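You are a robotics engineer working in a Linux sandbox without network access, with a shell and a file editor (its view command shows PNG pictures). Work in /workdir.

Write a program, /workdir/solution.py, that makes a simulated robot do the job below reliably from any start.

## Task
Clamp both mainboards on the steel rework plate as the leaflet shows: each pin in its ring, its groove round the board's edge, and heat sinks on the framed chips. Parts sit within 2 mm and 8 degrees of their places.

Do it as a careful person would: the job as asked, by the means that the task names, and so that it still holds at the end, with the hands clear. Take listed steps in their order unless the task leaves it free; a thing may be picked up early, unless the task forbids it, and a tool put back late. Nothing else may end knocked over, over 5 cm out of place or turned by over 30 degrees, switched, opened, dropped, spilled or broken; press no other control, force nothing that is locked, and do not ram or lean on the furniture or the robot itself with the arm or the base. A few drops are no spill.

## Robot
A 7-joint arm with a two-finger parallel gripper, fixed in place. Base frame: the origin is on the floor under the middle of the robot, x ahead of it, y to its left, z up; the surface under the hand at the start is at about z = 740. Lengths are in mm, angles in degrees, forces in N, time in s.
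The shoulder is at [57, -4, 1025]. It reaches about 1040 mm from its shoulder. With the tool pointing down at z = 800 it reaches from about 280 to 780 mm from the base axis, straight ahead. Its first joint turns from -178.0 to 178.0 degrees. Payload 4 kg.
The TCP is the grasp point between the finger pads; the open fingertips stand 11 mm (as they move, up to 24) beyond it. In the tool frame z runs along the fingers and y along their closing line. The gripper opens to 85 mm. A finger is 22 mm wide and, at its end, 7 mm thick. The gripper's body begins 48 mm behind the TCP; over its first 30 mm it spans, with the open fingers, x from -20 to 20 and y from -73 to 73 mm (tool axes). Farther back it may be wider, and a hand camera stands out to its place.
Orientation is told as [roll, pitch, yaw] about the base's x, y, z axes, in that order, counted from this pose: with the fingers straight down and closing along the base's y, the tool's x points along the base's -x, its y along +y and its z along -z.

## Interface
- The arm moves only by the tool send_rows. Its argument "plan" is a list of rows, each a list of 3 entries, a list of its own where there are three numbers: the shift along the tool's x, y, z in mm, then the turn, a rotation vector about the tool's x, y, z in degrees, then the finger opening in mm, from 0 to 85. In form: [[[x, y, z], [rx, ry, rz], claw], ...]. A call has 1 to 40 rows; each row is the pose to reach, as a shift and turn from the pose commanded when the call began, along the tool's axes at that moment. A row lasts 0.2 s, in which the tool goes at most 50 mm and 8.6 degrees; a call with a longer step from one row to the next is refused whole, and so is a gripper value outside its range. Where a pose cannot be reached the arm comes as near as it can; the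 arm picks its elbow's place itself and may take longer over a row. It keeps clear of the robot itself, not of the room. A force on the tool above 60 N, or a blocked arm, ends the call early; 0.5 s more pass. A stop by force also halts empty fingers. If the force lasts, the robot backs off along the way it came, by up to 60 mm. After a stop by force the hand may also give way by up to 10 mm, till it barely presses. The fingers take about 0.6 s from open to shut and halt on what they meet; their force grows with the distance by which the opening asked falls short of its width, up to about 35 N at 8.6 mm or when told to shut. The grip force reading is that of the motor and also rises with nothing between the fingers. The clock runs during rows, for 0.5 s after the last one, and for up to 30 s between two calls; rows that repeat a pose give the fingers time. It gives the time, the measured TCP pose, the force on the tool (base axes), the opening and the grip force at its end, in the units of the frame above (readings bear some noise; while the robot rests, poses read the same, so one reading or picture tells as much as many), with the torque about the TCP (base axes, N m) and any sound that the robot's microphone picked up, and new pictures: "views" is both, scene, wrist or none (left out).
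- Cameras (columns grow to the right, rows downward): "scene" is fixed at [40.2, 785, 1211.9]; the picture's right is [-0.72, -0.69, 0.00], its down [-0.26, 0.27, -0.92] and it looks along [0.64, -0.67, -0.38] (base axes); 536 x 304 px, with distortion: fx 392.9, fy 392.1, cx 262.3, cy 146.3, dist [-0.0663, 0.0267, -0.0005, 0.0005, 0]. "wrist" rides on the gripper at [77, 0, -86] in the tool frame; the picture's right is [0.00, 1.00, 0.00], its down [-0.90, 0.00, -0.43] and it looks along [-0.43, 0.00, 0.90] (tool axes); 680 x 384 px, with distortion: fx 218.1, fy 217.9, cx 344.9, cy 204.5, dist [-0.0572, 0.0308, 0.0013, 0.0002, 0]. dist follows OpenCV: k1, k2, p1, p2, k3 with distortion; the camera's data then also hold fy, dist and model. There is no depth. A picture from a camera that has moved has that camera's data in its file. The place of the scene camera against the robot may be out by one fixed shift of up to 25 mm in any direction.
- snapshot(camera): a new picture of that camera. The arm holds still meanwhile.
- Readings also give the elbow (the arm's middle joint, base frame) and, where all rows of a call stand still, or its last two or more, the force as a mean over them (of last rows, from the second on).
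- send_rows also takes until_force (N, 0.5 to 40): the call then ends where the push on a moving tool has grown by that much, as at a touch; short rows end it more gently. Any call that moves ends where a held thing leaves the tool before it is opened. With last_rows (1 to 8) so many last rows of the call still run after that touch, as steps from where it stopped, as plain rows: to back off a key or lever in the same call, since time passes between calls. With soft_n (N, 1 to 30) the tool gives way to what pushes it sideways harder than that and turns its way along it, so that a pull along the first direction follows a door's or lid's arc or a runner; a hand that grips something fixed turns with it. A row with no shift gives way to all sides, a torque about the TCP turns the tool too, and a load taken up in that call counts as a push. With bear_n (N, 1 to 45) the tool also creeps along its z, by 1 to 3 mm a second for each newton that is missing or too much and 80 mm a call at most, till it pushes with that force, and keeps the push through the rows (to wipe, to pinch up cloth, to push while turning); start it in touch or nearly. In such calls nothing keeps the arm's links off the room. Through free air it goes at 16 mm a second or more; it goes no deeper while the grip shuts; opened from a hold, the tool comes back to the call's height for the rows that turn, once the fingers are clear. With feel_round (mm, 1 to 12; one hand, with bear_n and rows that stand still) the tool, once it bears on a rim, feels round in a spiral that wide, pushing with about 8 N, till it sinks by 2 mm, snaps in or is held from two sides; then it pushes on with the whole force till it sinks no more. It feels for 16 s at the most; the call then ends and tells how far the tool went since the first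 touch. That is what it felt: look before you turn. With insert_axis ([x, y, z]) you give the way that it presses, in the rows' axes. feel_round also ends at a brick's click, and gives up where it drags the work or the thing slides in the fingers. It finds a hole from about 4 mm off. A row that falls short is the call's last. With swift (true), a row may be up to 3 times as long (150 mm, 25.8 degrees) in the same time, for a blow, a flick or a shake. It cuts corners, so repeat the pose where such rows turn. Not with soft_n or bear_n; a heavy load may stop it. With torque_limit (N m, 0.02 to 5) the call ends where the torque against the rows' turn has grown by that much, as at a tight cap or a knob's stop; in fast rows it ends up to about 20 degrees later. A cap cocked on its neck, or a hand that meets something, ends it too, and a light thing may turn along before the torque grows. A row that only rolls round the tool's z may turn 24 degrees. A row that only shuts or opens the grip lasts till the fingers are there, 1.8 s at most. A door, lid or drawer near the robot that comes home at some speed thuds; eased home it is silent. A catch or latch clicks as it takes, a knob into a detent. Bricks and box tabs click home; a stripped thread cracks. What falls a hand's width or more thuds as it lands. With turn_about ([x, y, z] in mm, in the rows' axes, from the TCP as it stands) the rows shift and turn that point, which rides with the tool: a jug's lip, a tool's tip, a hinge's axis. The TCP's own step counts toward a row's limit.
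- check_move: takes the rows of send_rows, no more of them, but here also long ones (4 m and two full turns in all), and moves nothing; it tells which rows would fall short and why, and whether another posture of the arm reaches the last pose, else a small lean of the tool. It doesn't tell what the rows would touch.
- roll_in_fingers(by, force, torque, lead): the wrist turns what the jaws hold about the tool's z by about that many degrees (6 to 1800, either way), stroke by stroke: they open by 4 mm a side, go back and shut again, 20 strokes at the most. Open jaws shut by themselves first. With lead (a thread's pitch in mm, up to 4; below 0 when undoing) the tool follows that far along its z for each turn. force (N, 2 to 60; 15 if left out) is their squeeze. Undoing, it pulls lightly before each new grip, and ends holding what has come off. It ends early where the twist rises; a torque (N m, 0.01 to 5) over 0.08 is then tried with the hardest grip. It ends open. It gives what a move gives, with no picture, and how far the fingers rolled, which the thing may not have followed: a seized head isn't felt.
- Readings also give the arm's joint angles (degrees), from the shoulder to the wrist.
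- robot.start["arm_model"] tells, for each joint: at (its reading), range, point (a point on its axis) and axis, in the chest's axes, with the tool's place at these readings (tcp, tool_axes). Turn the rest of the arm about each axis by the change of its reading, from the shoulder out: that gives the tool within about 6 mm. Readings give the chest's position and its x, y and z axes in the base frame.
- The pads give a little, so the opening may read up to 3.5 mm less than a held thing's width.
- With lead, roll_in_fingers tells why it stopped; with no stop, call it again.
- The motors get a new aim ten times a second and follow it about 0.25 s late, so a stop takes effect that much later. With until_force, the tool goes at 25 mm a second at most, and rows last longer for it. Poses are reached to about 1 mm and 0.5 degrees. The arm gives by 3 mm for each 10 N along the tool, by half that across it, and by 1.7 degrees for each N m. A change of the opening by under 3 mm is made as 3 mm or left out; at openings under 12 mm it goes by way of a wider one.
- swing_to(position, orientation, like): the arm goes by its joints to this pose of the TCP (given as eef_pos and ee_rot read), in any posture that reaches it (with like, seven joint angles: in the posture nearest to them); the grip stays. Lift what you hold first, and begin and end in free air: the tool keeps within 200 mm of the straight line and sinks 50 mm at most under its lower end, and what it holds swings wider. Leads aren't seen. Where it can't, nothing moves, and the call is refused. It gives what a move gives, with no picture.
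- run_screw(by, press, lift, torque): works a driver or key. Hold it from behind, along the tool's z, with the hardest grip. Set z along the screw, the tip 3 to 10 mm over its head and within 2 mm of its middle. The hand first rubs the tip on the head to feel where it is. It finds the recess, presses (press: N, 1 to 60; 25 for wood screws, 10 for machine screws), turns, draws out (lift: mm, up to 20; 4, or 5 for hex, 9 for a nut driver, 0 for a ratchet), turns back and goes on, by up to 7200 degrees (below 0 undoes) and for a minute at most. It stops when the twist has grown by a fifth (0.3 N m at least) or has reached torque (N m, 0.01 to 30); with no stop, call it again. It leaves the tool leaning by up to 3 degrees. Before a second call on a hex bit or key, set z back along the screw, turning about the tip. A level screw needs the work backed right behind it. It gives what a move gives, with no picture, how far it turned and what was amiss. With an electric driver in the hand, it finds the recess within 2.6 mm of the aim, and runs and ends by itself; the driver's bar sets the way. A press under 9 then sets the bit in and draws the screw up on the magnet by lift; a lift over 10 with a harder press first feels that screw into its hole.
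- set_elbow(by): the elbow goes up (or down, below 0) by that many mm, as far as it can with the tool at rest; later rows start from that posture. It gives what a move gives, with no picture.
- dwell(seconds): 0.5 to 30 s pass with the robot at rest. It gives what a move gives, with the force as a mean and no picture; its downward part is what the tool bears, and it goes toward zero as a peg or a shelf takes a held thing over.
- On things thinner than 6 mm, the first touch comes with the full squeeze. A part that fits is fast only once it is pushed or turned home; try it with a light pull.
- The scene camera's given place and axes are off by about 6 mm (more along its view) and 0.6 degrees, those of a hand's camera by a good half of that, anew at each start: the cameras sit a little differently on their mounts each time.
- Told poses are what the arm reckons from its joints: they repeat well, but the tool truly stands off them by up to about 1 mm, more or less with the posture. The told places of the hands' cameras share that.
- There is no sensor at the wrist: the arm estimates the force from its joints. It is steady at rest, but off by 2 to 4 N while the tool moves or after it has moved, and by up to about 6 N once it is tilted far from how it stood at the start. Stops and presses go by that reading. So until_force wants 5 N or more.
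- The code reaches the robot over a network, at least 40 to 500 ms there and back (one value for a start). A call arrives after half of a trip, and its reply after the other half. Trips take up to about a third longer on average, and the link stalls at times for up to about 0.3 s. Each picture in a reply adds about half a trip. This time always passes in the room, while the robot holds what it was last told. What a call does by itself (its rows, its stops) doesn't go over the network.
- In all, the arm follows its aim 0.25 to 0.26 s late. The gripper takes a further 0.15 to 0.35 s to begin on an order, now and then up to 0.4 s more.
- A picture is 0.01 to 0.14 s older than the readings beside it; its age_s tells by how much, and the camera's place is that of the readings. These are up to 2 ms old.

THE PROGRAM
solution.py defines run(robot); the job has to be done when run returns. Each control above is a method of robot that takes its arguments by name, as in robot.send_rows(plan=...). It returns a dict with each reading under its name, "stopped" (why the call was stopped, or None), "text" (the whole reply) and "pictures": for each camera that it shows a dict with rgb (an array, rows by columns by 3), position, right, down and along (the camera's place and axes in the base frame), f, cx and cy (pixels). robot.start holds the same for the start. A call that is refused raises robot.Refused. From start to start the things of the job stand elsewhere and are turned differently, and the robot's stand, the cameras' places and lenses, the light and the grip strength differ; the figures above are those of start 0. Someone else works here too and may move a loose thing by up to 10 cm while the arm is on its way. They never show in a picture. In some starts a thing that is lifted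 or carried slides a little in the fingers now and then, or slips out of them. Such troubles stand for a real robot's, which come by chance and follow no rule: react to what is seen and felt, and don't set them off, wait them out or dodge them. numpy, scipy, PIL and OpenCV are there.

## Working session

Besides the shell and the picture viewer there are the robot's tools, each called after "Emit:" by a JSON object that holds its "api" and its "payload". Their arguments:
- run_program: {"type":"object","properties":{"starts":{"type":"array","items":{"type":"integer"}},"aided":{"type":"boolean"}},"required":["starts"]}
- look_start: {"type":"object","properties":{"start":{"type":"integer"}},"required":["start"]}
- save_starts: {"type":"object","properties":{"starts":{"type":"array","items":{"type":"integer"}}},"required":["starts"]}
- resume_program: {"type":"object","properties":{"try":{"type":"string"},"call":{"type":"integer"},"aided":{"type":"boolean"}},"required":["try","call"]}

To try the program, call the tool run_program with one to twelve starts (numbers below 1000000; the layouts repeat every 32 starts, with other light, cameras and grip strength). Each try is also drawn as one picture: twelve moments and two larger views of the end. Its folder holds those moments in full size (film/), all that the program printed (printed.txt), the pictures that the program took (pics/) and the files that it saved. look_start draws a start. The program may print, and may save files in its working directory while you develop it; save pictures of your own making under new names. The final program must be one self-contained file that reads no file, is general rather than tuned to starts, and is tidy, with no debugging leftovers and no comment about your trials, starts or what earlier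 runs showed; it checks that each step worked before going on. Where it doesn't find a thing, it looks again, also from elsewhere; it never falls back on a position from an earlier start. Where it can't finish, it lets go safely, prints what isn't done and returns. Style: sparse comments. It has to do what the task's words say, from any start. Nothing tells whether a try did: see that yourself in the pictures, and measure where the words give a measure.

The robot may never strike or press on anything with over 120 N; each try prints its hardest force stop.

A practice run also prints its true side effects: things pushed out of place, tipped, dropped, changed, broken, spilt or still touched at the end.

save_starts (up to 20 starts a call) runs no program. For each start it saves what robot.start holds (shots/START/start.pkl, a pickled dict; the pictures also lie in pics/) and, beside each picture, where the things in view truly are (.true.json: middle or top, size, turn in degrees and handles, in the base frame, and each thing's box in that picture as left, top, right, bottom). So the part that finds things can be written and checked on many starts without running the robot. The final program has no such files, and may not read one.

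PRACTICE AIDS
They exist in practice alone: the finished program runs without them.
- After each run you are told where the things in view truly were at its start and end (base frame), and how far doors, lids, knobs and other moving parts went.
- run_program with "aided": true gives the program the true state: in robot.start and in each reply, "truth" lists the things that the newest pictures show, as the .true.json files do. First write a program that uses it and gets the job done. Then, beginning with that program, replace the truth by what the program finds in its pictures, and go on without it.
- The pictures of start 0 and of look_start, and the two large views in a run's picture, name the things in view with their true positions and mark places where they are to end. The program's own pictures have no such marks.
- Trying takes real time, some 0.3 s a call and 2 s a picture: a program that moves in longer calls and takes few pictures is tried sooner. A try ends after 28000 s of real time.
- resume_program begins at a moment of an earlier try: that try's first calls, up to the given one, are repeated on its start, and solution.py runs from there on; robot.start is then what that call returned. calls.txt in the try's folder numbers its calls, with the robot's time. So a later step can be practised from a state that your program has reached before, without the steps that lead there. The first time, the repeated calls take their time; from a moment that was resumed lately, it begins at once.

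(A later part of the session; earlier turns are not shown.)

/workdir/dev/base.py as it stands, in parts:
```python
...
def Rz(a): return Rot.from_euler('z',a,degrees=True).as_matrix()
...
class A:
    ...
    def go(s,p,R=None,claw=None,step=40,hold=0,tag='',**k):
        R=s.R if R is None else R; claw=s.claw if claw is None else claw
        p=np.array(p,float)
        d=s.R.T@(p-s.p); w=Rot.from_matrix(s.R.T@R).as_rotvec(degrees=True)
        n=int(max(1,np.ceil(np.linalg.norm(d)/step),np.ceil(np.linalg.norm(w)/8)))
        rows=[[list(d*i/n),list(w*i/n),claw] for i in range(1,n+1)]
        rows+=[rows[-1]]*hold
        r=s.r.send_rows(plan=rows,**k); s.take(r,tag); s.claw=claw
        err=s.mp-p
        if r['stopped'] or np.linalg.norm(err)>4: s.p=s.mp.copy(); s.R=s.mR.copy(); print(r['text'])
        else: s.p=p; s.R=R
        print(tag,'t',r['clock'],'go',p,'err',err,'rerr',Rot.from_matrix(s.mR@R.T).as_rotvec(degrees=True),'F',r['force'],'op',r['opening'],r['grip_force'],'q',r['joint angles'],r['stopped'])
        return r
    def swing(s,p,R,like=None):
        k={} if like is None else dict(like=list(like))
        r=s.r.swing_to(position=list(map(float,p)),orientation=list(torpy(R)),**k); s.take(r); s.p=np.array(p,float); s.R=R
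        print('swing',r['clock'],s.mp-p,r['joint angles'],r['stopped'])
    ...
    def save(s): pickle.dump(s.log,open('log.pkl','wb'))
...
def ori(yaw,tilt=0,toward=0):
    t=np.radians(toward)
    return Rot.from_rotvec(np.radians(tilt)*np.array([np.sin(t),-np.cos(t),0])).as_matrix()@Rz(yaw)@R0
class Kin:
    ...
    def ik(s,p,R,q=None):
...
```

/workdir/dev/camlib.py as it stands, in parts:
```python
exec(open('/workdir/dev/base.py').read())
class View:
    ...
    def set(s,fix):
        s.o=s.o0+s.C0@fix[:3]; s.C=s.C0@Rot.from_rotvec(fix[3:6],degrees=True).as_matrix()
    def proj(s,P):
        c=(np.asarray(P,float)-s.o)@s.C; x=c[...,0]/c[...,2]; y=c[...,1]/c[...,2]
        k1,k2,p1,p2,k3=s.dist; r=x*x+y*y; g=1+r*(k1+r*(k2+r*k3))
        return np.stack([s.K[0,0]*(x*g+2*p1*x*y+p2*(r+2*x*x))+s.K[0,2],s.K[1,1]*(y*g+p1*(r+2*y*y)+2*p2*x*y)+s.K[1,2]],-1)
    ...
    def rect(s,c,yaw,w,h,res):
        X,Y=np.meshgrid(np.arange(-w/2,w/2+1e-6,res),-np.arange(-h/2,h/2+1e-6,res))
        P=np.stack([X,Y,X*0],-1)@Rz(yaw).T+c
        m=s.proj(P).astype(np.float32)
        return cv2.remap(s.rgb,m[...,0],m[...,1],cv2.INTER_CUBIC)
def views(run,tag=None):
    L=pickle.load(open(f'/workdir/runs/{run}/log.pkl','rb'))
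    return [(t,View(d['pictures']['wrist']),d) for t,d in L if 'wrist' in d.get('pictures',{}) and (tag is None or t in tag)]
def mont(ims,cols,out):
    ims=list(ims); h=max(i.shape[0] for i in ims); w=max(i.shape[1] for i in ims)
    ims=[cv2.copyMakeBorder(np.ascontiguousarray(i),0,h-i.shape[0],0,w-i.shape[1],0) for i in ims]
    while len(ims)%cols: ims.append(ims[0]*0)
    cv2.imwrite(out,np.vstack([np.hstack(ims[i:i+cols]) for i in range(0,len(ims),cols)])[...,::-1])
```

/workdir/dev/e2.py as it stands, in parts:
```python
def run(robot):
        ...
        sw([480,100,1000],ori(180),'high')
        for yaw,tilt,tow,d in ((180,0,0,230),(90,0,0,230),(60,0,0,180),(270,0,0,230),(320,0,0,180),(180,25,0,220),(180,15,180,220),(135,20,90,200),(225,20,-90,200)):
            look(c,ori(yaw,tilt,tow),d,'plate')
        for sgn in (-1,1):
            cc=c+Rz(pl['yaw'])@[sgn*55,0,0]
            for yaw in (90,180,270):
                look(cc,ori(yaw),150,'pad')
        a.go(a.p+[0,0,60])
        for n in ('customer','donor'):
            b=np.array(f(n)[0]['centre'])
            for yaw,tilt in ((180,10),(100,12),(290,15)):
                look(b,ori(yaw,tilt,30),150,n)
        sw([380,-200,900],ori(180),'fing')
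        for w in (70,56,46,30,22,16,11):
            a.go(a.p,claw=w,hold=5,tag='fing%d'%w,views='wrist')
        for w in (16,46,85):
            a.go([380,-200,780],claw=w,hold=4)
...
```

View /workdir/pics/a.png

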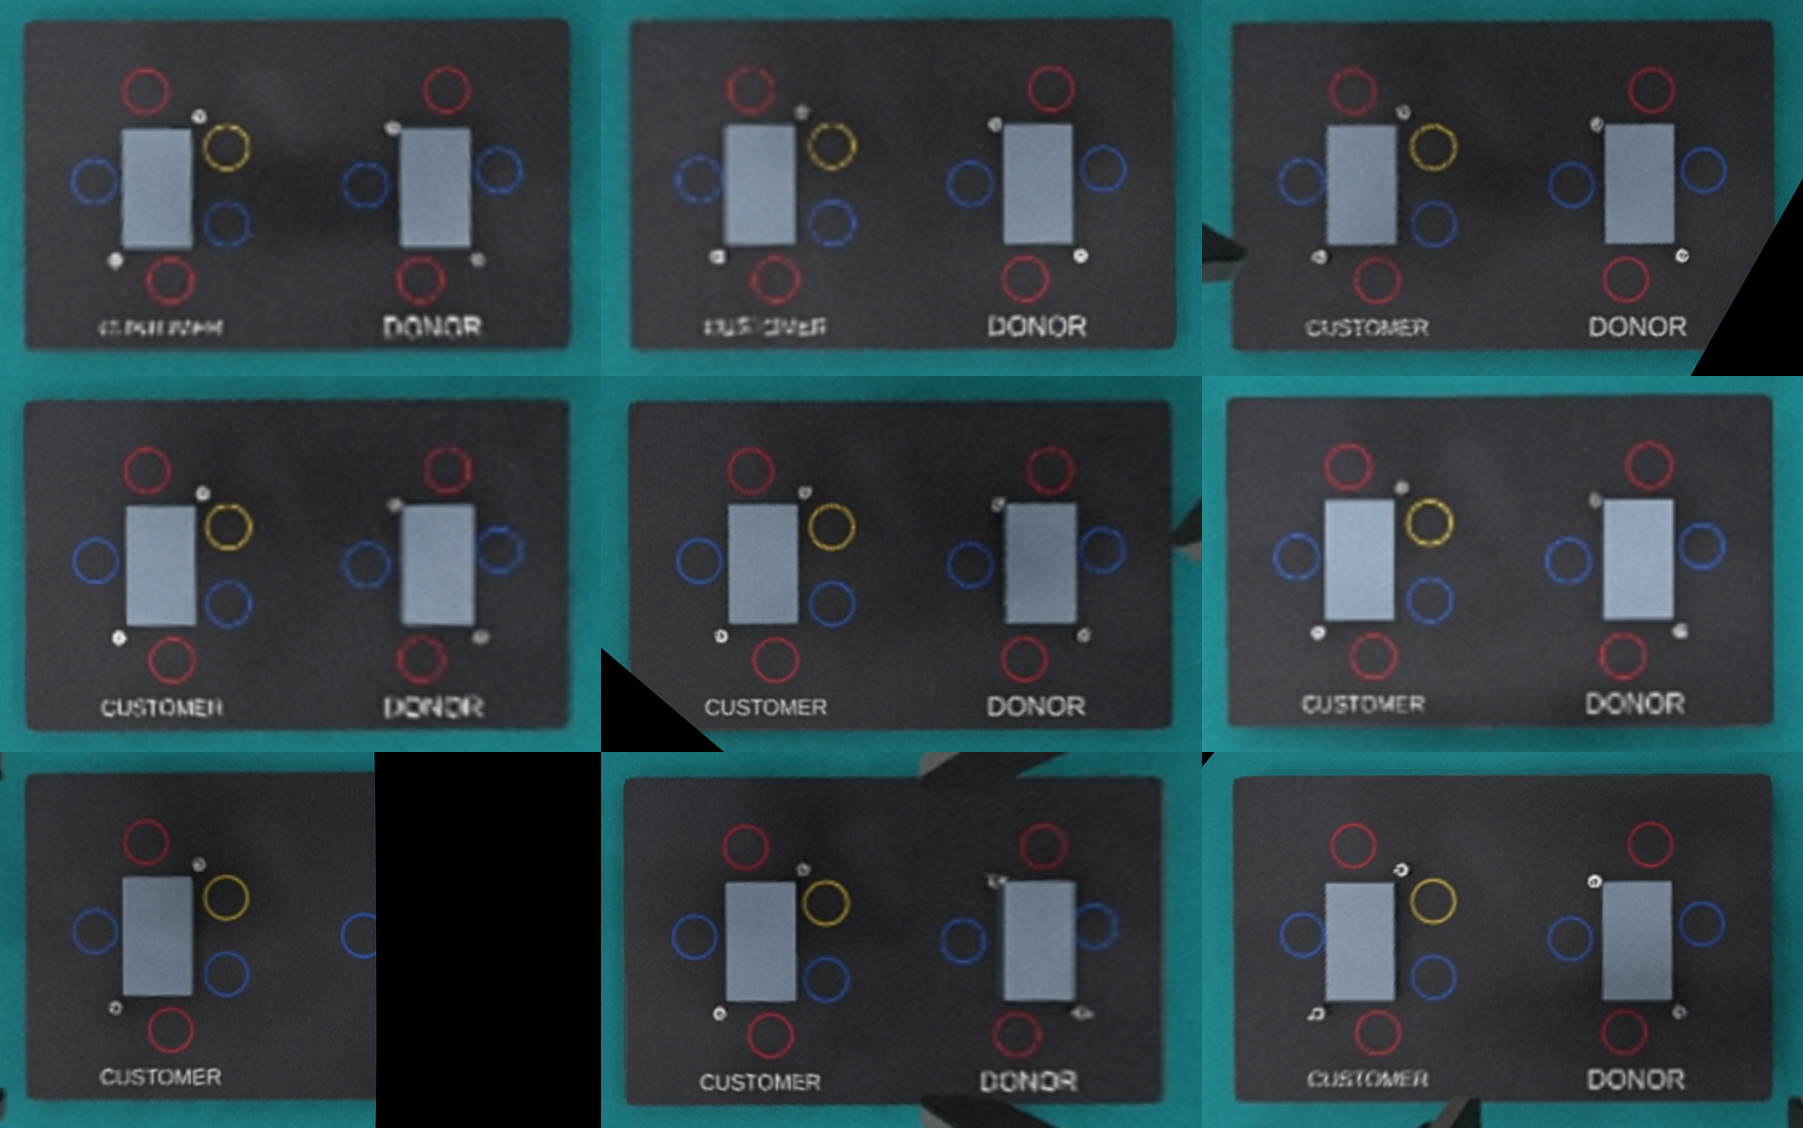

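```bash
cd /workdir; cat > dev/ba.py <<'E'
exec(open('dev/camlib.py').read())
from scipy.optimize import least_squares
RINGS=[('r',-62,38.2),('y',-28.8,15.2),('b',-28.8,-16),('b',-83,1.2),('r',-52.2,-39.4),('r',61.6,38.6),('b',83,5.7),('b',27.9,-.4),('r',50.9,-39.4)]
def score(im,c):
    f=im.astype(np.float32); r,g,b=f[...,0],f[...,1],f[...,2]
    return {'r':r-(g+b)/2,'b':b-r,'y':(r+g)/2-b}[c]
def ring(v,P,c,rad=9.2,rng=5,res=.25):
    im=v.rect(P,0,2*(12+rng),2*(12+rng),res); s=score(im,c)
    g=np.arange(-12,12.01,res); rr=np.hypot(*np.meshgrid(g,g)); t=np.exp(-.5*((rr-rad)/.8)**2).astype(np.float32)
    m=cv2.matchTemplate(s,t,cv2.TM_CCOEFF_NORMED); i,j=np.unravel_index(m.argmax(),m.shape)
    if min(i,j)==0 or max(i,j)==len(m)-1: return None,0
    f=lambda a,b,c:(a-c)/(2*(a-2*b+c))
    return P+np.array([(j+f(*m[i,j-1:j+2]))*res-rng,rng-(i+f(*m[i-1:i+2,j]))*res,0]),m.max()
if __name__=='__main__':
    V=views('005_start16',['plate','pad'])
    Q=np.array([[x,y,0] for c,x,y in RINGS])@Rz(-90).T+[575,65,752]
    fix=np.zeros(6)
    for it in range(3):
        obs=[]
        for i,(t,v,d) in enumerate(V):
            v.set(fix)
            for j,(c,_,_) in enumerate(RINGS):
                p,q=ring(v,Q[j],c)
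                if q>.8: obs.append((i,j,v.proj(p),q))
        def res(x):
            for t,v,d in V: v.set(x[:6])
            P=np.c_[x[7:].reshape(-1,2),np.full(9,x[6])]
            return np.concatenate([V[i][1].proj(P[j])-uv for i,j,uv,q in obs])
        r=least_squares(res,np.r_[fix,Q[0,2],Q[:,:2].ravel()]); x=r.x; fix=x[:6]; Q=np.c_[x[7:].reshape(-1,2),np.full(9,x[6])]
        print(len(obs),'rms',np.sqrt((r.fun**2).mean()),'fix',fix,'z',x[6],np.mean([o[3] for o in obs]))
    print((Q-[575,65,752])@Rz(-90))
    e=r.fun.reshape(-1,2)
    for i in range(len(V)):
        k=[n for n,o in enumerate(obs) if o[0]==i]; print(i,len(k),e[k].mean(0),e[k].std(0))
    print('sd',np.sqrt(np.diag(np.linalg.inv(r.jac.T@r.jac)))[:7]*.3)
    for rad in (8.8,9,9.2,9.4,9.6): print(rad,np.mean([ring(V[i][1],Q[j],RINGS[j][0],rad)[1] for i,j,_,_ in obs[-30:]]))
    np.save('dev/fix16.npy',fix)
E
python3 dev/ba.py
```

```text
10 rms 0.05126625720092352 fix [ 2.35 -0.27 -1.68 -0.28 -0.73  1.77] z 752.531265592554 0.806513
28 rms 0.10911399298035866 fix [ 1.63  0.92 -4.84 -0.15 -0.22  0.13] z 752.3036833801733 0.81393474
78 rms 0.1273191710697944 fix [ 1.69  0.87 -4.86 -0.17 -0.25  0.2 ] z 752.3131315610317 0.85584104
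[[    -62.02      39.18       0.31]
 [-124162.05 -169484.77       0.31]
 [-711841.77  162820.63       0.31]
 [    -83.22       2.45       0.31]
 [    -52.23     -38.29       0.31]
 [     60.74      39.07       0.31]
 [     81.84       6.22       0.31]
 [     27.64       0.4        0.31]
 [     49.78     -38.41       0.31]]
0 4 [ 0.09 -0.01] [0.03 0.09]
1 4 [0.25 0.08] [0.03 0.04]
2 6 [-0.09 -0.03] [0.06 0.04]
3 4 [ 0.03 -0.21] [0.03 0.1 ]
4 7 [ 0.02 -0.05] [0.12 0.05]
5 7 [-0.19  0.1 ] [0.05 0.03]
6 5 [-0.03  0.05] [0.06 0.03]
7 4 [ 0.06 -0.04] [0.01 0.07]
8 4 [0.07 0.23] [0.07 0.03]
9 3 [-0.01 -0.06] [0.01 0.03]
10 7 [ 0.05 -0.07] [0.05 0.06]
11 6 [ 0.05 -0.09] [0.09 0.07]
12 6 [-0.11  0.18] [0.1  0.04]
13 7 [ 0.11 -0.09] [0.14 0.07]
14 4 [-0.17  0.1 ] [0.04 0.02]Traceback (most recent call last):
  File "/workdir/dev/ba.py", line 35, in <module>
    print('sd',np.sqrt(np.diag(np.linalg.inv(r.jac.T@r.jac)))[:7]*.3)
                               ~~~~~~~~~~~~~^^^^^^^^^^^^^^^
    ainv = _umath_linalg.inv(a, signature=signature)
    raise LinAlgError("Singular matrix")
numpy.linalg.LinAlgError: Singular matrix
```

```bash
cd /workdir; sed -i 's/if q>.8:/if q>.6:/; s/rad=9.2/rad=9.0/' dev/ba.py; python3 dev/ba.py
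```

```text
124 rms 0.15312903590083185 fix [ 1.53  0.73 -4.68 -0.2  -0.2   0.2 ] z 752.302031553374 0.8284567
129 rms 0.13271876781045663 fix [ 1.51  0.76 -4.79 -0.2  -0.2   0.19] z 752.2480919287178 0.87983775
129 rms 0.13228642349310582 fix [ 1.51  0.76 -4.79 -0.2  -0.19  0.19] z 752.2466641856042 0.8810873
[[-62.01  39.17   0.25]
 [-29.07  16.19   0.25]
 [-29.06 -15.3    0.25]
 [-83.2    2.43   0.25]
 [-52.21 -38.29   0.25]
 [ 60.72  39.1    0.25]
 [ 81.86   6.24   0.25]
 [ 27.63   0.39   0.25]
 [ 49.78 -38.41   0.25]]
0 9 [ 0.05 -0.07] [0.05 0.06]
1 9 [0.22 0.1 ] [0.06 0.06]
2 9 [-0.11 -0.04] [0.05 0.06]
3 9 [ 0.04 -0.18] [0.07 0.11]
4 9 [ 0.01 -0.04] [0.1  0.06]
5 9 [-0.24  0.07] [0.05 0.05]
6 9 [-0.04 -0.  ] [0.09 0.05]
7 9 [0.11 0.02] [0.04 0.08]
8 9 [0.03 0.19] [0.08 0.04]
9 6 [-0.02 -0.07] [0.04 0.03]
10 9 [ 0.07 -0.03] [0.1  0.05]
11 9 [ 0.08 -0.08] [0.09 0.08]
12 9 [-0.11  0.16] [0.08 0.04]
13 9 [ 0.08 -0.12] [0.17 0.09]
14 6 [-0.16  0.13] [0.06 0.04]
sd [0.12 0.14 0.15 0.04 0.03 0.03 0.14]
8.8 0.9187727
9 0.89189047
9.2 0.83849245
9.4 0.7617976
9.6 0.666324
```

```bash
cd /workdir; python3 - <<'E'
exec(open('dev/camlib.py').read())
fix=np.load('dev/fix16.npy')
V=views('005_start16')
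for t,v,d in V: v.set(fix)
c0=np.array([575,65,0])+Rz(-90)@[-.7,.4,0]
def grid(im,res,step=10):
    im=im.copy(); h,w=im.shape[:2]
    for k in range(-200,200,step):
        x=int(round((w-1)/2+k/res)); y=int(round((h-1)/2+k/res))
        if 0<=x<w: im[:6 if k else 14,x]=255
        if 0<=y<h: im[y,:6 if k else 14]=255
    return im
ims=[]
for n,c in (('customer',[665,235,756]),('donor',[665,330,756])):
    for t,v,d in V:
        if t==n: ims.append(grid(v.rect(c,-90,60,80,.125),.125))
mont(ims,3,'pics/a.png')
# edge positions of the plate and pads
def edge(v,a,b,n,z,rng=4):
    P=np.linspace(a,b,40)[:,None]+np.arange(-rng,rng,.1)[None,:,None]*np.array(n)
    P=np.concatenate([P,np.full(P.shape[:2]+(1,),z)],-1)@Rz(-90).T+c0
    m=v.proj(P).astype(np.float32)
    if m.min()<0 or m[...,0].max()>680 or m[...,1].max()>384: return np.nan
    s=cv2.remap(v.rgb,m[...,0],m[...,1],cv2.INTER_CUBIC)[...,1].astype(float).mean(0)
    g=np.abs(np.gradient(cv2.GaussianBlur(s[None],(0,0),3)[0])); return np.dot(a,n)-rng+.1*g.argmax()
for t,v,d in V:
    if t in('plate','pad'):
        print(np.array([edge(v,[110,-50],[110,50],[1,0],752.25),edge(v,[-110,-50],[-110,50],[-1,0],752.25),edge(v,[-80,66],[80,66],[0,1],752.25),edge(v,[-80,-66],[80,-66],[0,-1],752.25)]),
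          np.array([edge(v,[-41,-15],[-41,15],[1,0],755.25,3),edge(v,[-70,-15],[-70,15],[-1,0],755.25,3),edge(v,[-65,24],[-45,24],[0,1],755.25,3),edge(v,[-65,-24],[-45,-24],[0,-1],755.25,3)]),((v.o-c0)@Rz(-90)).round())
E
```

```text
[111.7 111.3  67.7  68. ] [-42.4  70.2  23.7  23.6] [  2.  57. 981.]
[111.9 110.7  67.7  67.3] [-42.   70.6  24.1  23.9] [ 56.  -2. 981.]
[  nan 111.2  67.5  67.7] [-42.4  70.3  24.   24.1] [ 38. -23. 933.]
[111.4 111.3  67.6  67.6] [-42.   69.5  23.7  24. ] [-57.   2. 981.]
[111.6   nan  67.6   nan] [-42.1  70.   24.1  23.9] [-30. -33. 933.]
[112.  111.5  67.5  67.6] [-42.1  69.9  24.4  24. ] [  2. -43. 974.]
[111.6 111.2  69.   67.7] [-42.2  70.   23.5  24.1] [  2. 109. 950.]
[  nan 111.   67.7  67.4] [-42.5  70.6  24.   24. ] [102.  34. 927.]
[111.    nan  68.   67.3] [-42.   70.3  24.1  24. ] [-100.   36.  928.]
[  nan 111.4   nan   nan] [-41.8  70.   24.1  24. ] [-18.  -1. 903.]
[111.6 111.5  67.7  67.4] [-42.1  70.1  23.6  23.7] [-54.  38. 903.]
[111.  111.8  67.7  67.7] [-42.   70.   24.   24.1] [-93.   1. 903.]
[111.  111.1  67.4  67.7] [-42.   70.6  24.   24.1] [ 93.  -1. 903.]
[111.6 111.1  67.7  67.5] [-42.6  70.3  23.5  23.9] [ 56.  37. 903.]
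[111.3   nan   nan   nan] [nan nan nan nan] [ 18.   1. 903.]
```

View /workdir/pics/a.png

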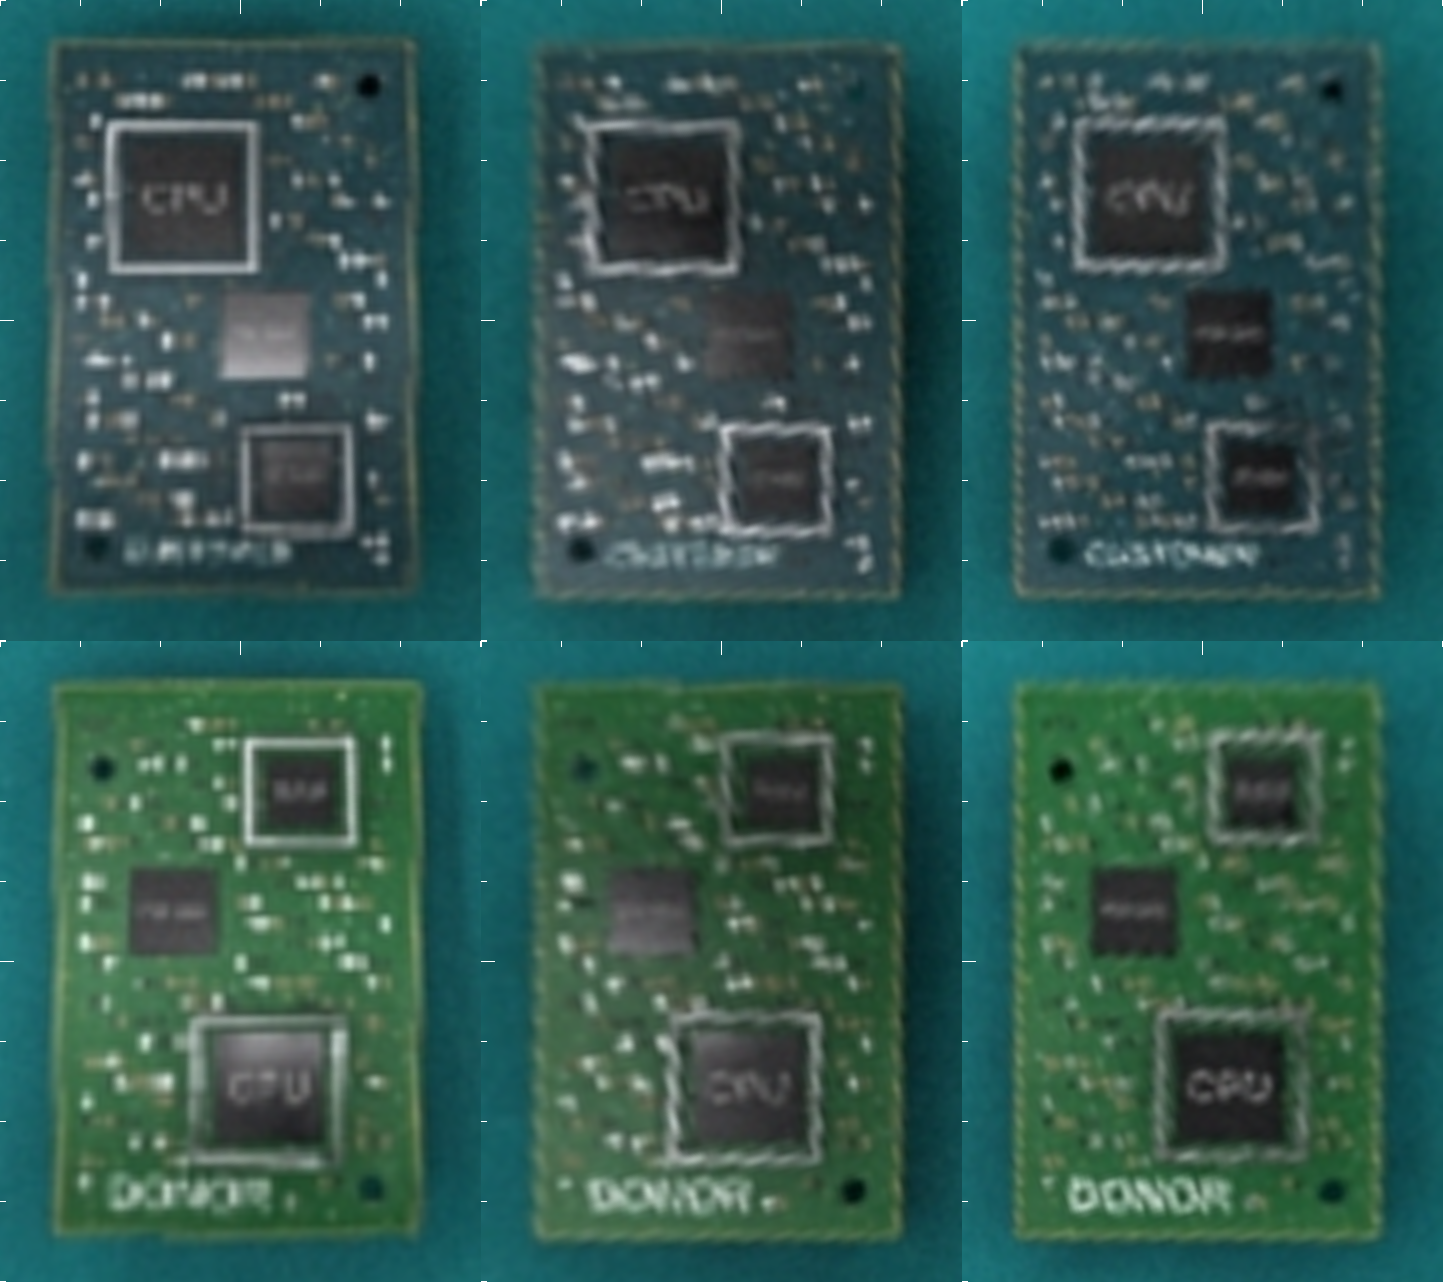

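```bash
cd /workdir; python3 - <<'E'
s=open('dev/base.py').read()
s=s.replace("s.p=s.mp.copy(); s.R=s.mR.copy(); print(r['text'])","s.p=s.mp.copy(); s.R=R if r['stopped'] else s.mR.copy()")
s=s.replace("""print(tag,'t',r['clock'],'go',p,'err',err,'rerr',Rot.from_matrix(s.mR@R.T).as_rotvec(degrees=True),'F',r['force'],'op',r['opening'],r['grip_force'],'q',r['joint angles'],r['stopped'])""",
"""
        if tag: print(tag,'t',r['clock'],'at',s.mp,'err',err,'F',r['force'],'op',r['opening'],r['grip_force'],(r['stopped'] or '')[:40],r.get('sound',''))""".lstrip())
open('dev/base.py','w').write(s)
E
cat > dev/e3.py <<'E'
def tip(w): return 10.9+.957*(np.sqrt(57.15**2-(w/2-4.9)**2)-43.04)
def run(robot):
    a=A(robot); k=Kin(robot.start)
    def tr(n):
        for t in a.d.get('truth',[]):
            if n in t['name'] and np.hypot(*(np.array(t['centre'][:2])-a.mp[:2]))<30: print('   truth',t)
    def P(x,y,z=0): return np.array([575,65,0])+Rz(-90)@[x,y,z]
    def pick(p,ztip,R,w,n):
        a.go([p[0],p[1],830],R,claw=w+12)
        a.go([p[0],p[1],ztip+tip(w)+30],hold=2,tag='pre',views='wrist')
        a.go([p[0],p[1],ztip+tip(w)],step=10,hold=1,tag='down')
        a.go(a.p,claw=w-5,hold=3,tag='grip',views='wrist')
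        a.go(a.p+[0,0,45],step=15,hold=2,tag='lift',views='wrist'); tr(n)
    try:
        p=np.array([520,100,900.]); a.swing(p,ori(180),k.ik(p,ori(180)))
        a.go(P(0,0,800),claw=16,hold=3)
        a.go(P(0,0,780)); a.go(P(0,0,770),step=1,until_force=5,tag='touchplate')
        a.go(P(0,0,800)); a.go(P(-56,0,800)); a.go(P(-56,0,784)); a.go(P(-56,0,770),step=1,until_force=5,tag='touchpad')
        a.go(P(-56,0,830))
        pick([665,235],752.0,ori(180),46,'customer')
        a.go(P(-56,0,820)); a.go(P(-56,0,795),hold=2,tag='hover',views='wrist'); tr('customer')
        a.go(P(-56,0,783),hold=2,tag='hover',views='wrist'); tr('customer')
        a.go(P(-56,0,770),step=1,until_force=6,tag='seat',views='wrist'); tr('customer')
        a.go(a.p,claw=56,hold=3,tag='open'); a.go(a.p+[0,0,45],hold=2,tag='up',views='wrist'); tr('customer')
        pick([675,-37],754.5,ori(180),15,'pin')
        a.go(P(-62,47,830)); a.go(P(-62,47,805),hold=2,tag='hover',views='wrist')
        a.go(P(-62,47,790)); a.go(P(-62,47,775),step=1,until_force=5,tag='pintouch',views='wrist'); tr('pin')
        z=a.p[2]
        for y in (44,42,40.5,39.2,38.2,37.2,39.2):
            a.go(P(-62,y,z),step=1,hold=2,tag='slide%.1f'%y)
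        a.go(a.p,hold=1,tag='in',views='wrist'); tr('pin')
        a.go(a.p,claw=22,hold=3,tag='open'); a.go(a.p+[0,0,45],hold=2,tag='up',views='wrist'); tr('pin'); tr('customer')
        pick([545,324],751,ori(94),16,'sink')
        a.go(P(-62.9,15.3,830),ori(90)); a.go(P(-62.9,15.3,810),hold=2,tag='hover',views='wrist')
        a.go(P(-62.9,15.3,792),hold=2,tag='hover',views='wrist'); tr('sink')
        a.go(P(-62.9,15.3,778),step=1,until_force=5,tag='sinktouch',views='wrist'); tr('sink')
        z=a.p[2]
        for x,y in ((1,0),(2,0),(0,0),(-1,0),(-2,0),(0,0),(0,1),(0,2),(0,0),(0,-1),(0,-2),(0,0)):
            a.go(P(-62.9+x,15.3+y,z-.5),step=1,hold=2,tag='wig%d,%d'%(x,y))
        a.go(a.p,claw=21,hold=3,tag='open'); a.go(a.p+[0,0,45],hold=2,tag='up',views='wrist'); tr('sink')
        a.go(a.p+[0,-77,0],hold=2,claw=85,tag='up',views='wrist')
        a.go([500,120,830],ori(180)); a.go([500,120,830],ori(180,35,180),hold=2,tag='side',views='wrist')
    finally:
        a.save(); print('-\n'*1500)
E
sed -i "s/print('-\\\\n'\*1500)/print(' '*3000)/" dev/e3.py; cat dev/base.py dev/e3.py > solution.py; tail -2 solution.py
```

```text
    finally:
        a.save(); print(' '*3000)
```

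Emit:
{"api": "run_program", "payload": {"starts": [16], "aided": true}}

```text
start 16: the program ran to its end; ended at 127 s after 65 calls; force stops 0; side effects: none; picture: runs/006_start16/film.png
truly, at the start (base frame, mm): customer mainboard middle [665.0, 235.0, 756.0], turned -90.0 degrees; donor mainboard middle [665.0, 330.0, 756.0], turned -90.0 degrees; steel rework plate middle [575.0, 65.0, 753.0], turned -90.0 degrees; red clamp pin middle [675.0, -37.0, 754.0], turned -17.0 degrees; red clamp pin middle [673.0, -82.0, 754.0], turned 108.0 degrees; blue clamp pin middle [471.0, 168.0, 754.0], turned -102.0 degrees; blue clamp pin middle [673.0, -259.0, 754.0], turned 50.0 degrees; yellow clamp pin middle [638.0, -164.0, 754.0], turned 29.0 degrees; red clamp pin middle [516.0, -252.0, 754.0], turned 113.0 degrees; red clamp pin middle [709.0, -14.0, 754.0], turned 14.0 degrees; blue clamp pin middle [739.0, 35.0, 754.0], turned 60.0 degrees; blue clamp pin middle [429.0, -195.0, 748.0], turned 171.0 degrees; large heat sink middle [560.0, 267.0, 751.0], turned 68.0 degrees; small heat sink middle [457.0, 372.0, 751.0], turned -42.0 degrees; large heat sink middle [545.0, 324.0, 751.0], turned 4.0 degrees; small heat sink middle [350.0, 131.0, 745.0], turned -168.0 degrees
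truly, at the end (base frame, mm): customer mainboard middle [575.0, 122.0, 758.0], turned -90.0 degrees; donor mainboard middle [665.0, 330.0, 756.0], turned -90.0 degrees; steel rework plate middle [575.0, 66.0, 753.0], turned -90.0 degrees; red clamp pin middle [617.0, 127.0, 760.0], turned -18.0 degrees; blue clamp pin middle [471.0, 168.0, 754.0], turned -102.0 degrees; blue clamp pin middle [673.0, -259.0, 754.0], turned 50.0 degrees; red clamp pin middle [516.0, -252.0, 754.0], turned 113.0 degrees; red clamp pin middle [709.0, -14.0, 754.0], turned 14.0 degrees; blue clamp pin middle [739.0, 35.0, 754.0], turned 60.0 degrees; blue clamp pin middle [429.0, -195.0, 748.0], turned 171.0 degrees; large heat sink middle [560.0, 267.0, 751.0], turned 68.0 degrees; small heat sink middle [457.0, 372.0, 751.0], turned -42.0 degrees; large heat sink middle [590.0, 128.0, 763.0], turned 0.0 degrees; small heat sink middle [350.0, 131.0, 745.0], turned -168.0 degrees; teal work board middle [590.0, 65.0, 747.0], turned -90.0 degrees; rework leaflet middle [864.0, 88.0, 873.0], turned -89.0 degrees
```

```bash
cd /workdir; cut -c1-200 runs/006_start16/printed.txt
```

```text
swing 8.2 [ 0.4  0.2 -0.1] [11.2, 30.4, -1.3, 94.2, 0.6, 55.4, -12.8] None
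touchplate t 13.7 at [575.   64.9 776.3] err [ 0.  -0.1  6.3] F [-0.5, 0.1, 1.8] op 15.6 0.0 stopped in row 8: the force on the tool  
touchpad t 19.7 at [575.2 120.8 780.1] err [ 0.2 -0.2 10.1] F [-1.2, -1.0, 1.5] op 15.6 0.0 stopped in row 8: the force on the tool  
pre t 24.6 at [665.4 235.3 803.8] err [0.4  0.3  0.21] F [0.1, -0.7, 1.0] op 58.0 0.1  
down t 26.4 at [664.5 235.1 773.1] err [-0.5   0.1  -0.49] F [0.7, -0.7, 1.7] op 58.0 0.1  
grip t 28.6 at [664.6 235.1 773.5] err [-0.4   0.1  -0.09] F [0.7, -0.6, 1.8] op 46.0 17.8  
lift t 30.7 at [664.5 235.7 818.7] err [-0.5   0.7   0.11] F [-0.1, -0.1, -0.1] op 46.0 18.4  
   truth {'name': 'customer mainboard', 'centre': [665.0, 236.0, 801.0], 'size': [46.0, 70.0, 3.0], 'yaw': -90.0, 'tilt': 0, 'foot_top_z': [799.0, 803.0]}
hover t 34.1 at [575.  121.5 795. ] err [0.  0.5 0. ] F [-0.7, 0.0, 1.1] op 46.0 17.7  
   truth {'name': 'customer mainboard', 'centre': [575.0, 122.0, 777.0], 'size': [46.0, 70.0, 3.0], 'yaw': -90.0, 'tilt': 0, 'foot_top_z': [775.0, 779.0]}
hover t 35.9 at [574.4 121.  783.3] err [-0.6  0.   0.3] F [0.0, -0.1, 1.8] op 46.0 17.7  
   truth {'name': 'customer mainboard', 'centre': [575.0, 121.0, 765.0], 'size': [46.0, 70.0, 3.0], 'yaw': -90.0, 'tilt': 0, 'foot_top_z': [764.0, 767.0]}
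seat t 39.3 at [574.8 121.1 775.4] err [-0.2  0.1  5.4] F [0.0, 0.8, 1.7] op 46.0 17.8 stopped in row 12: the force on the tool 
   truth {'name': 'customer mainboard', 'centre': [575.0, 121.0, 758.0], 'size': [46.0, 70.0, 3.0], 'yaw': -90.0, 'tilt': 0, 'foot_top_z': [756.0, 760.0]}
open t 41.6 at [574.9 121.  775.4] err [ 0.1 -0.1  0. ] F [0.0, 0.7, 1.4] op 56.4 0.1  
up t 43.3 at [575.1 121.4 820.6] err [0.3 0.3 0.2] F [-1.3, 0.7, -1.4] op 55.9 0.0  
   truth {'name': 'customer mainboard', 'centre': [575.0, 121.0, 758.0], 'size': [46.0, 70.0, 3.0], 'yaw': -90.0, 'tilt': 0, 'foot_top_z': [756.0, 759.0]}
pre t 46.8 at [674.7 -37.2 808.9] err [-0.3  -0.2   0.05] F [-0.4, 0.5, 0.7] op 27.1 0.0  
down t 48.6 at [674.6 -36.6 778.8] err [-0.4   0.4  -0.05] F [0.1, -0.4, 1.9] op 27.1 0.0  
grip t 50.9 at [674.8 -36.6 779.3] err [-0.2   0.4   0.45] F [-0.2, -0.3, 4.4] op 14.8 17.7  
lift t 53.0 at [675.2 -36.7 823.6] err [ 0.2   0.3  -0.25] F [0.3, 0.8, -0.4] op 14.8 17.5  
   truth {'name': 'red clamp pin', 'centre': [675.0, -37.0, 798.0], 'size': [15.0, 15.0, 16.0], 'yaw': -17.0, 'tilt': 0, 'foot_top_z': [790.0, 807.0]}
hover t 56.5 at [621.6 126.9 805.1] err [-0.4 -0.1  0.1] F [-0.4, 0.3, 0.5] op 14.8 17.7  
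pintouch t 59.7 at [621.7 127.  785.6] err [-0.3  0.  10.6] F [0.3, 0.3, 0.5] op 14.8 17.7 stopped in row 6: the force on the tool  
   truth {'name': 'red clamp pin', 'centre': [622.0, 127.0, 760.0], 'size': [15.0, 15.0, 16.0], 'yaw': -17.0, 'tilt': 0, 'foot_top_z': [752.0, 768.0]}
slide44.0 t 61.8 at [619.4 126.7 785.5] err [ 0.4 -0.3 -0.1] F [0.5, 0.5, 1.0] op 14.8 17.8  
slide42.0 t 63.4 at [617.2 127.1 785.2] err [ 0.2  0.1 -0.4] F [0.7, -0.2, 0.5] op 14.8 17.9  
slide40.5 t 65.1 at [615.8 127.3 785.5] err [ 0.3  0.3 -0.1] F [1.1, 0.1, 0.9] op 14.8 17.4  
slide39.2 t 66.7 at [614.4 127.2 785.3] err [ 0.2  0.2 -0.3] F [1.1, -0.1, 1.0] op 14.8 17.4  
slide38.2 t 68.2 at [614.2 127.1 785.6] err [1.  0.1 0. ] F [3.0, -0.6, 0.7] op 14.8 17.4  
slide37.2 t 69.7 at [614.2 127.2 785.6] err [2.  0.2 0. ] F [3.0, -0.4, 0.7] op 14.8 17.8  
slide39.2 t 71.4 at [614.3 127.3 785.4] err [ 0.1  0.3 -0.2] F [1.8, -0.5, 0.8] op 14.8 18.0  
in t 72.6 at [614.3 127.3 785.5] err [ 0.1  0.3 -0.1] F [1.4, -0.3, 0.8] op 14.8 17.8  
   truth {'name': 'red clamp pin', 'centre': [614.0, 127.0, 760.0], 'size': [15.0, 15.0, 16.0], 'yaw': -17.0, 'tilt': 0, 'foot_top_z': [752.0, 768.0]}
open t 74.8 at [614.2 127.3 785.5] err [ 0.   0.3 -0.1] F [0.7, -0.2, 1.0] op 22.1 0.1  
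up t 76.5 at [614.1 126.8 830.8] err [-0.1 -0.2  0.2] F [-0.2, -0.1, -0.4] op 22.1 0.1  
   truth {'name': 'red clamp pin', 'centre': [614.0, 127.0, 760.0], 'size': [15.0, 15.0, 16.0], 'yaw': -18.0, 'tilt': 0, 'foot_top_z': [752.0, 768.0]}
pre t 81.3 at [545.5 323.7 805.1] err [ 0.5  -0.3  -0.22] F [-0.5, 0.1, -0.1] op 28.1 0.2  
down t 83.2 at [545.4 323.9 774.8] err [ 0.4  -0.1  -0.52] F [-0.5, 1.1, 1.9] op 28.1 0.0  
grip t 85.5 at [545.5 323.9 775.3] err [ 0.5  -0.1  -0.02] F [-0.4, 1.2, 1.9] op 16.1 18.8  
lift t 87.5 at [545.7 324.4 819.9] err [ 0.7   0.4  -0.42] F [0.0, -0.7, -0.7] op 16.1 18.4  
   truth {'name': 'large heat sink', 'centre': [546.0, 325.0, 796.0], 'size': [16.0, 16.0, 11.0], 'yaw': 4.0, 'tilt': 0, 'foot_top_z': [791.0, 802.0]}
hover t 91.2 at [590.3 127.8 809.7] err [ 0.  -0.1 -0.3] F [-0.6, 0.0, 0.4] op 16.1 18.8  
hover t 92.9 at [590.3 128.1 791.6] err [ 0.   0.2 -0.4] F [-1.0, 1.0, 1.7] op 16.1 18.5  
   truth {'name': 'large heat sink', 'centre': [590.0, 129.0, 768.0], 'size': [16.0, 16.0, 11.0], 'yaw': 0.0, 'tilt': 0, 'foot_top_z': [762.0, 773.0]}
sinktouch t 95.5 at [590.9 128.1 788. ] err [ 0.6  0.2 10. ] F [-0.3, 1.1, 1.1] op 16.1 18.3 stopped in row 8: the force on the tool  
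   truth {'name': 'large heat sink', 'centre': [591.0, 129.0, 764.0], 'size': [16.0, 16.0, 11.0], 'yaw': 0.0, 'tilt': 0, 'foot_top_z': [759.0, 770.0]}
wig1,0 t 97.3 at [589.9 127.4 787.6] err [-0.4  0.5  0.1] F [0.7, 1.2, 0.0] op 16.1 18.9  
wig2,0 t 98.8 at [589.8 126.1 787.5] err [-0.5  0.2  0. ] F [0.1, 1.7, 0.0] op 16.1 18.3  
wig0,0 t 100.4 at [589.9 127.4 787.3] err [-0.4 -0.5 -0.2] F [0.3, 0.0, -0.3] op 16.1 19.1  
wig-1,0 t 102.0 at [590.2 127.9 787.4] err [-0.1 -1.  -0.1] F [-0.4, -2.1, 0.4] op 16.1 18.6  
wig-2,0 t 103.4 at [590.2 128.2 787.5] err [-0.1 -1.7  0. ] F [0.0, -3.3, 0.2] op 16.1 18.8  
wig0,0 t 105.0 at [590.1 128.1 787.5] err [-0.2  0.2  0. ] F [-0.2, -0.6, 0.1] op 16.1 18.7  
wig0,1 t 106.6 at [590.6 128.1 787.4] err [-0.7  0.2 -0.1] F [-0.4, 0.1, 0.1] op 16.1 19.0  
wig0,2 t 108.1 at [591.3 128.  787.3] err [-1.   0.1 -0.2] F [-3.0, 0.2, 0.5] op 16.1 18.9  
wig0,0 t 109.9 at [589.9 127.8 787.5] err [-0.4 -0.1  0. ] F [-1.1, -0.2, 0.5] op 16.1 18.8  
wig0,-1 t 111.4 at [589.5 127.7 787.6] err [ 0.2 -0.2  0.1] F [1.4, 0.1, 0.2] op 16.1 19.3  
wig0,-2 t 112.9 at [589.4 127.7 787.7] err [ 1.1 -0.2  0.2] F [2.1, 0.2, 0.0] op 16.1 18.6  
wig0,0 t 114.6 at [589.5 127.8 787.6] err [-0.8 -0.1  0.1] F [-0.3, 0.7, 0.3] op 16.1 18.8  
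open t 116.7 at [589.5 127.8 787.6] err [-0.8 -0.1  0.1] F [-1.0, 0.5, 0.7] op 21.1 0.1  
up t 118.3 at [589.8 128.3 832.4] err [-0.5  0.4 -0.1] F [-1.3, -0.4, 0.3] op 21.1 0.1  
   truth {'name': 'large heat sink', 'centre': [590.0, 128.0, 763.0], 'size': [16.0, 16.0, 11.0], 'yaw': 0.0, 'tilt': 0, 'foot_top_z': [758.0, 769.0]}
up t 120.6 at [590.2  50.8 832.1] err [-0.1 -0.1 -0.4] F [-0.4, 0.1, 0.9] op 84.8 0.0  
side t 126.3 at [499.7 119.3 830.1] err [-0.3 -0.7  0.1] F [-0.6, 2.3, -0.6] op 84.8 0.0  
                                                                                                                                                                                                        
```

```bash
cd /workdir; python3 - <<'E'
exec(open('dev/camlib.py').read())
L=pickle.load(open('runs/006_start16/log.pkl','rb'))
for t,d in L[35:]:
    for x in d.get('truth',[]):
        if ('red' in x['name'] and abs(x['centre'][1]-127)<5) : print(t,d['clock'],x['centre'],x['yaw'],[y['centre'] for y in d['truth'] if 'plate' in y['name']],'pic' if d.get('pictures') else '')
V=views('006_start16'); print([(i,t) for i,(t,v,d) in enumerate(V)])
def cr(i): return cv2.resize(V[i][1].rgb[130:330,225:465][::-1,::-1],None,fx=2.5,fy=2.5,interpolation=cv2.INTER_CUBIC)
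mont([cr(i) for i in (2,4,6,12,13,17,19,20,23)],3,'pics/a.png')
E
```

```text
slide37.2 69.7 [614.0, 127.0, 760.0] -17.0 [[576.0, 65.0, 753.0]] 
slide39.2 71.4 [614.0, 127.0, 760.0] -17.0 [[576.0, 65.0, 753.0]] 
in 72.6 [614.0, 127.0, 760.0] -17.0 [[575.0, 65.0, 753.0]] pic
open 74.8 [614.0, 127.0, 760.0] -18.0 [[575.0, 65.0, 753.0]] 
up 76.5 [614.0, 127.0, 760.0] -18.0 [[575.0, 65.0, 753.0]] pic
 79.8 [614.0, 127.0, 760.0] -18.0 [[575.0, 65.0, 753.0]] 
pre 81.3 [614.0, 127.0, 760.0] -18.0 [[575.0, 65.0, 753.0]] pic
down 83.2 [614.0, 127.0, 760.0] -18.0 [[575.0, 65.0, 753.0]] 
grip 85.5 [614.0, 127.0, 760.0] -18.0 [[575.0, 65.0, 753.0]] pic
lift 87.5 [614.0, 127.0, 760.0] -18.0 [[575.0, 65.0, 753.0]] pic
 89.7 [614.0, 127.0, 760.0] -18.0 [[575.0, 65.0, 753.0]] 
hover 91.2 [614.0, 127.0, 760.0] -18.0 [[575.0, 65.0, 753.0]] pic
hover 92.9 [614.0, 127.0, 760.0] -18.0 [[575.0, 65.0, 753.0]] pic
sinktouch 95.5 [614.0, 127.0, 760.0] -18.0 [[575.0, 65.0, 753.0]] pic
wig1,0 97.3 [614.0, 127.0, 760.0] -18.0 [[576.0, 65.0, 753.0]] 
wig2,0 98.8 [614.0, 127.0, 760.0] -18.0 [[576.0, 65.0, 753.0]] 
wig0,0 100.4 [614.0, 127.0, 760.0] -18.0 [[576.0, 65.0, 753.0]] 
wig-1,0 102.0 [614.0, 127.0, 760.0] -18.0 [[576.0, 65.0, 753.0]] 
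wig-2,0 103.4 [614.0, 127.0, 760.0] -18.0 [[576.0, 66.0, 753.0]] 
wig0,0 105.0 [614.0, 127.0, 760.0] -18.0 [[576.0, 66.0, 753.0]] 
wig0,1 106.6 [614.0, 127.0, 760.0] -18.0 [[576.0, 66.0, 753.0]] 
wig0,2 108.1 [617.0, 127.0, 760.0] -18.0 [[576.0, 66.0, 753.0]] 
wig0,0 109.9 [617.0, 127.0, 760.0] -18.0 [[576.0, 66.0, 753.0]] 
wig0,-1 111.4 [617.0, 127.0, 760.0] -18.0 [[576.0, 66.0, 753.0]] 
wig0,-2 112.9 [617.0, 127.0, 760.0] -18.0 [[575.0, 66.0, 753.0]] 
wig0,0 114.6 [617.0, 127.0, 760.0] -18.0 [[575.0, 66.0, 753.0]] 
open 116.7 [617.0, 127.0, 760.0] -18.0 [[575.0, 66.0, 753.0]] 
up 118.3 [617.0, 127.0, 760.0] -18.0 [[575.0, 66.0, 753.0]] pic
up 120.6 [617.0, 127.0, 760.0] -18.0 [[575.0, 66.0, 753.0]] pic
 124.1 [617.0, 127.0, 760.0] -18.0 [[575.0, 66.0, 753.0]] 
side 126.3 [617.0, 127.0, 760.0] -18.0 [[575.0, 66.0, 753.0]] pic
[(0, ''), (1, 'pre'), (2, 'grip'), (3, 'lift'), (4, 'hover'), (5, 'hover'), (6, 'seat'), (7, 'up'), (8, 'pre'), (9, 'grip'), (10, 'lift'), (11, 'hover'), (12, 'pintouch'), (13, 'in'), (14, 'up'), (15, 'pre'), (16, 'grip'), (17, 'lift'), (18, 'hover'), (19, 'hover'), (20, 'sinktouch'), (21, 'up'), (22, 'up'), (23, 'side')]
```

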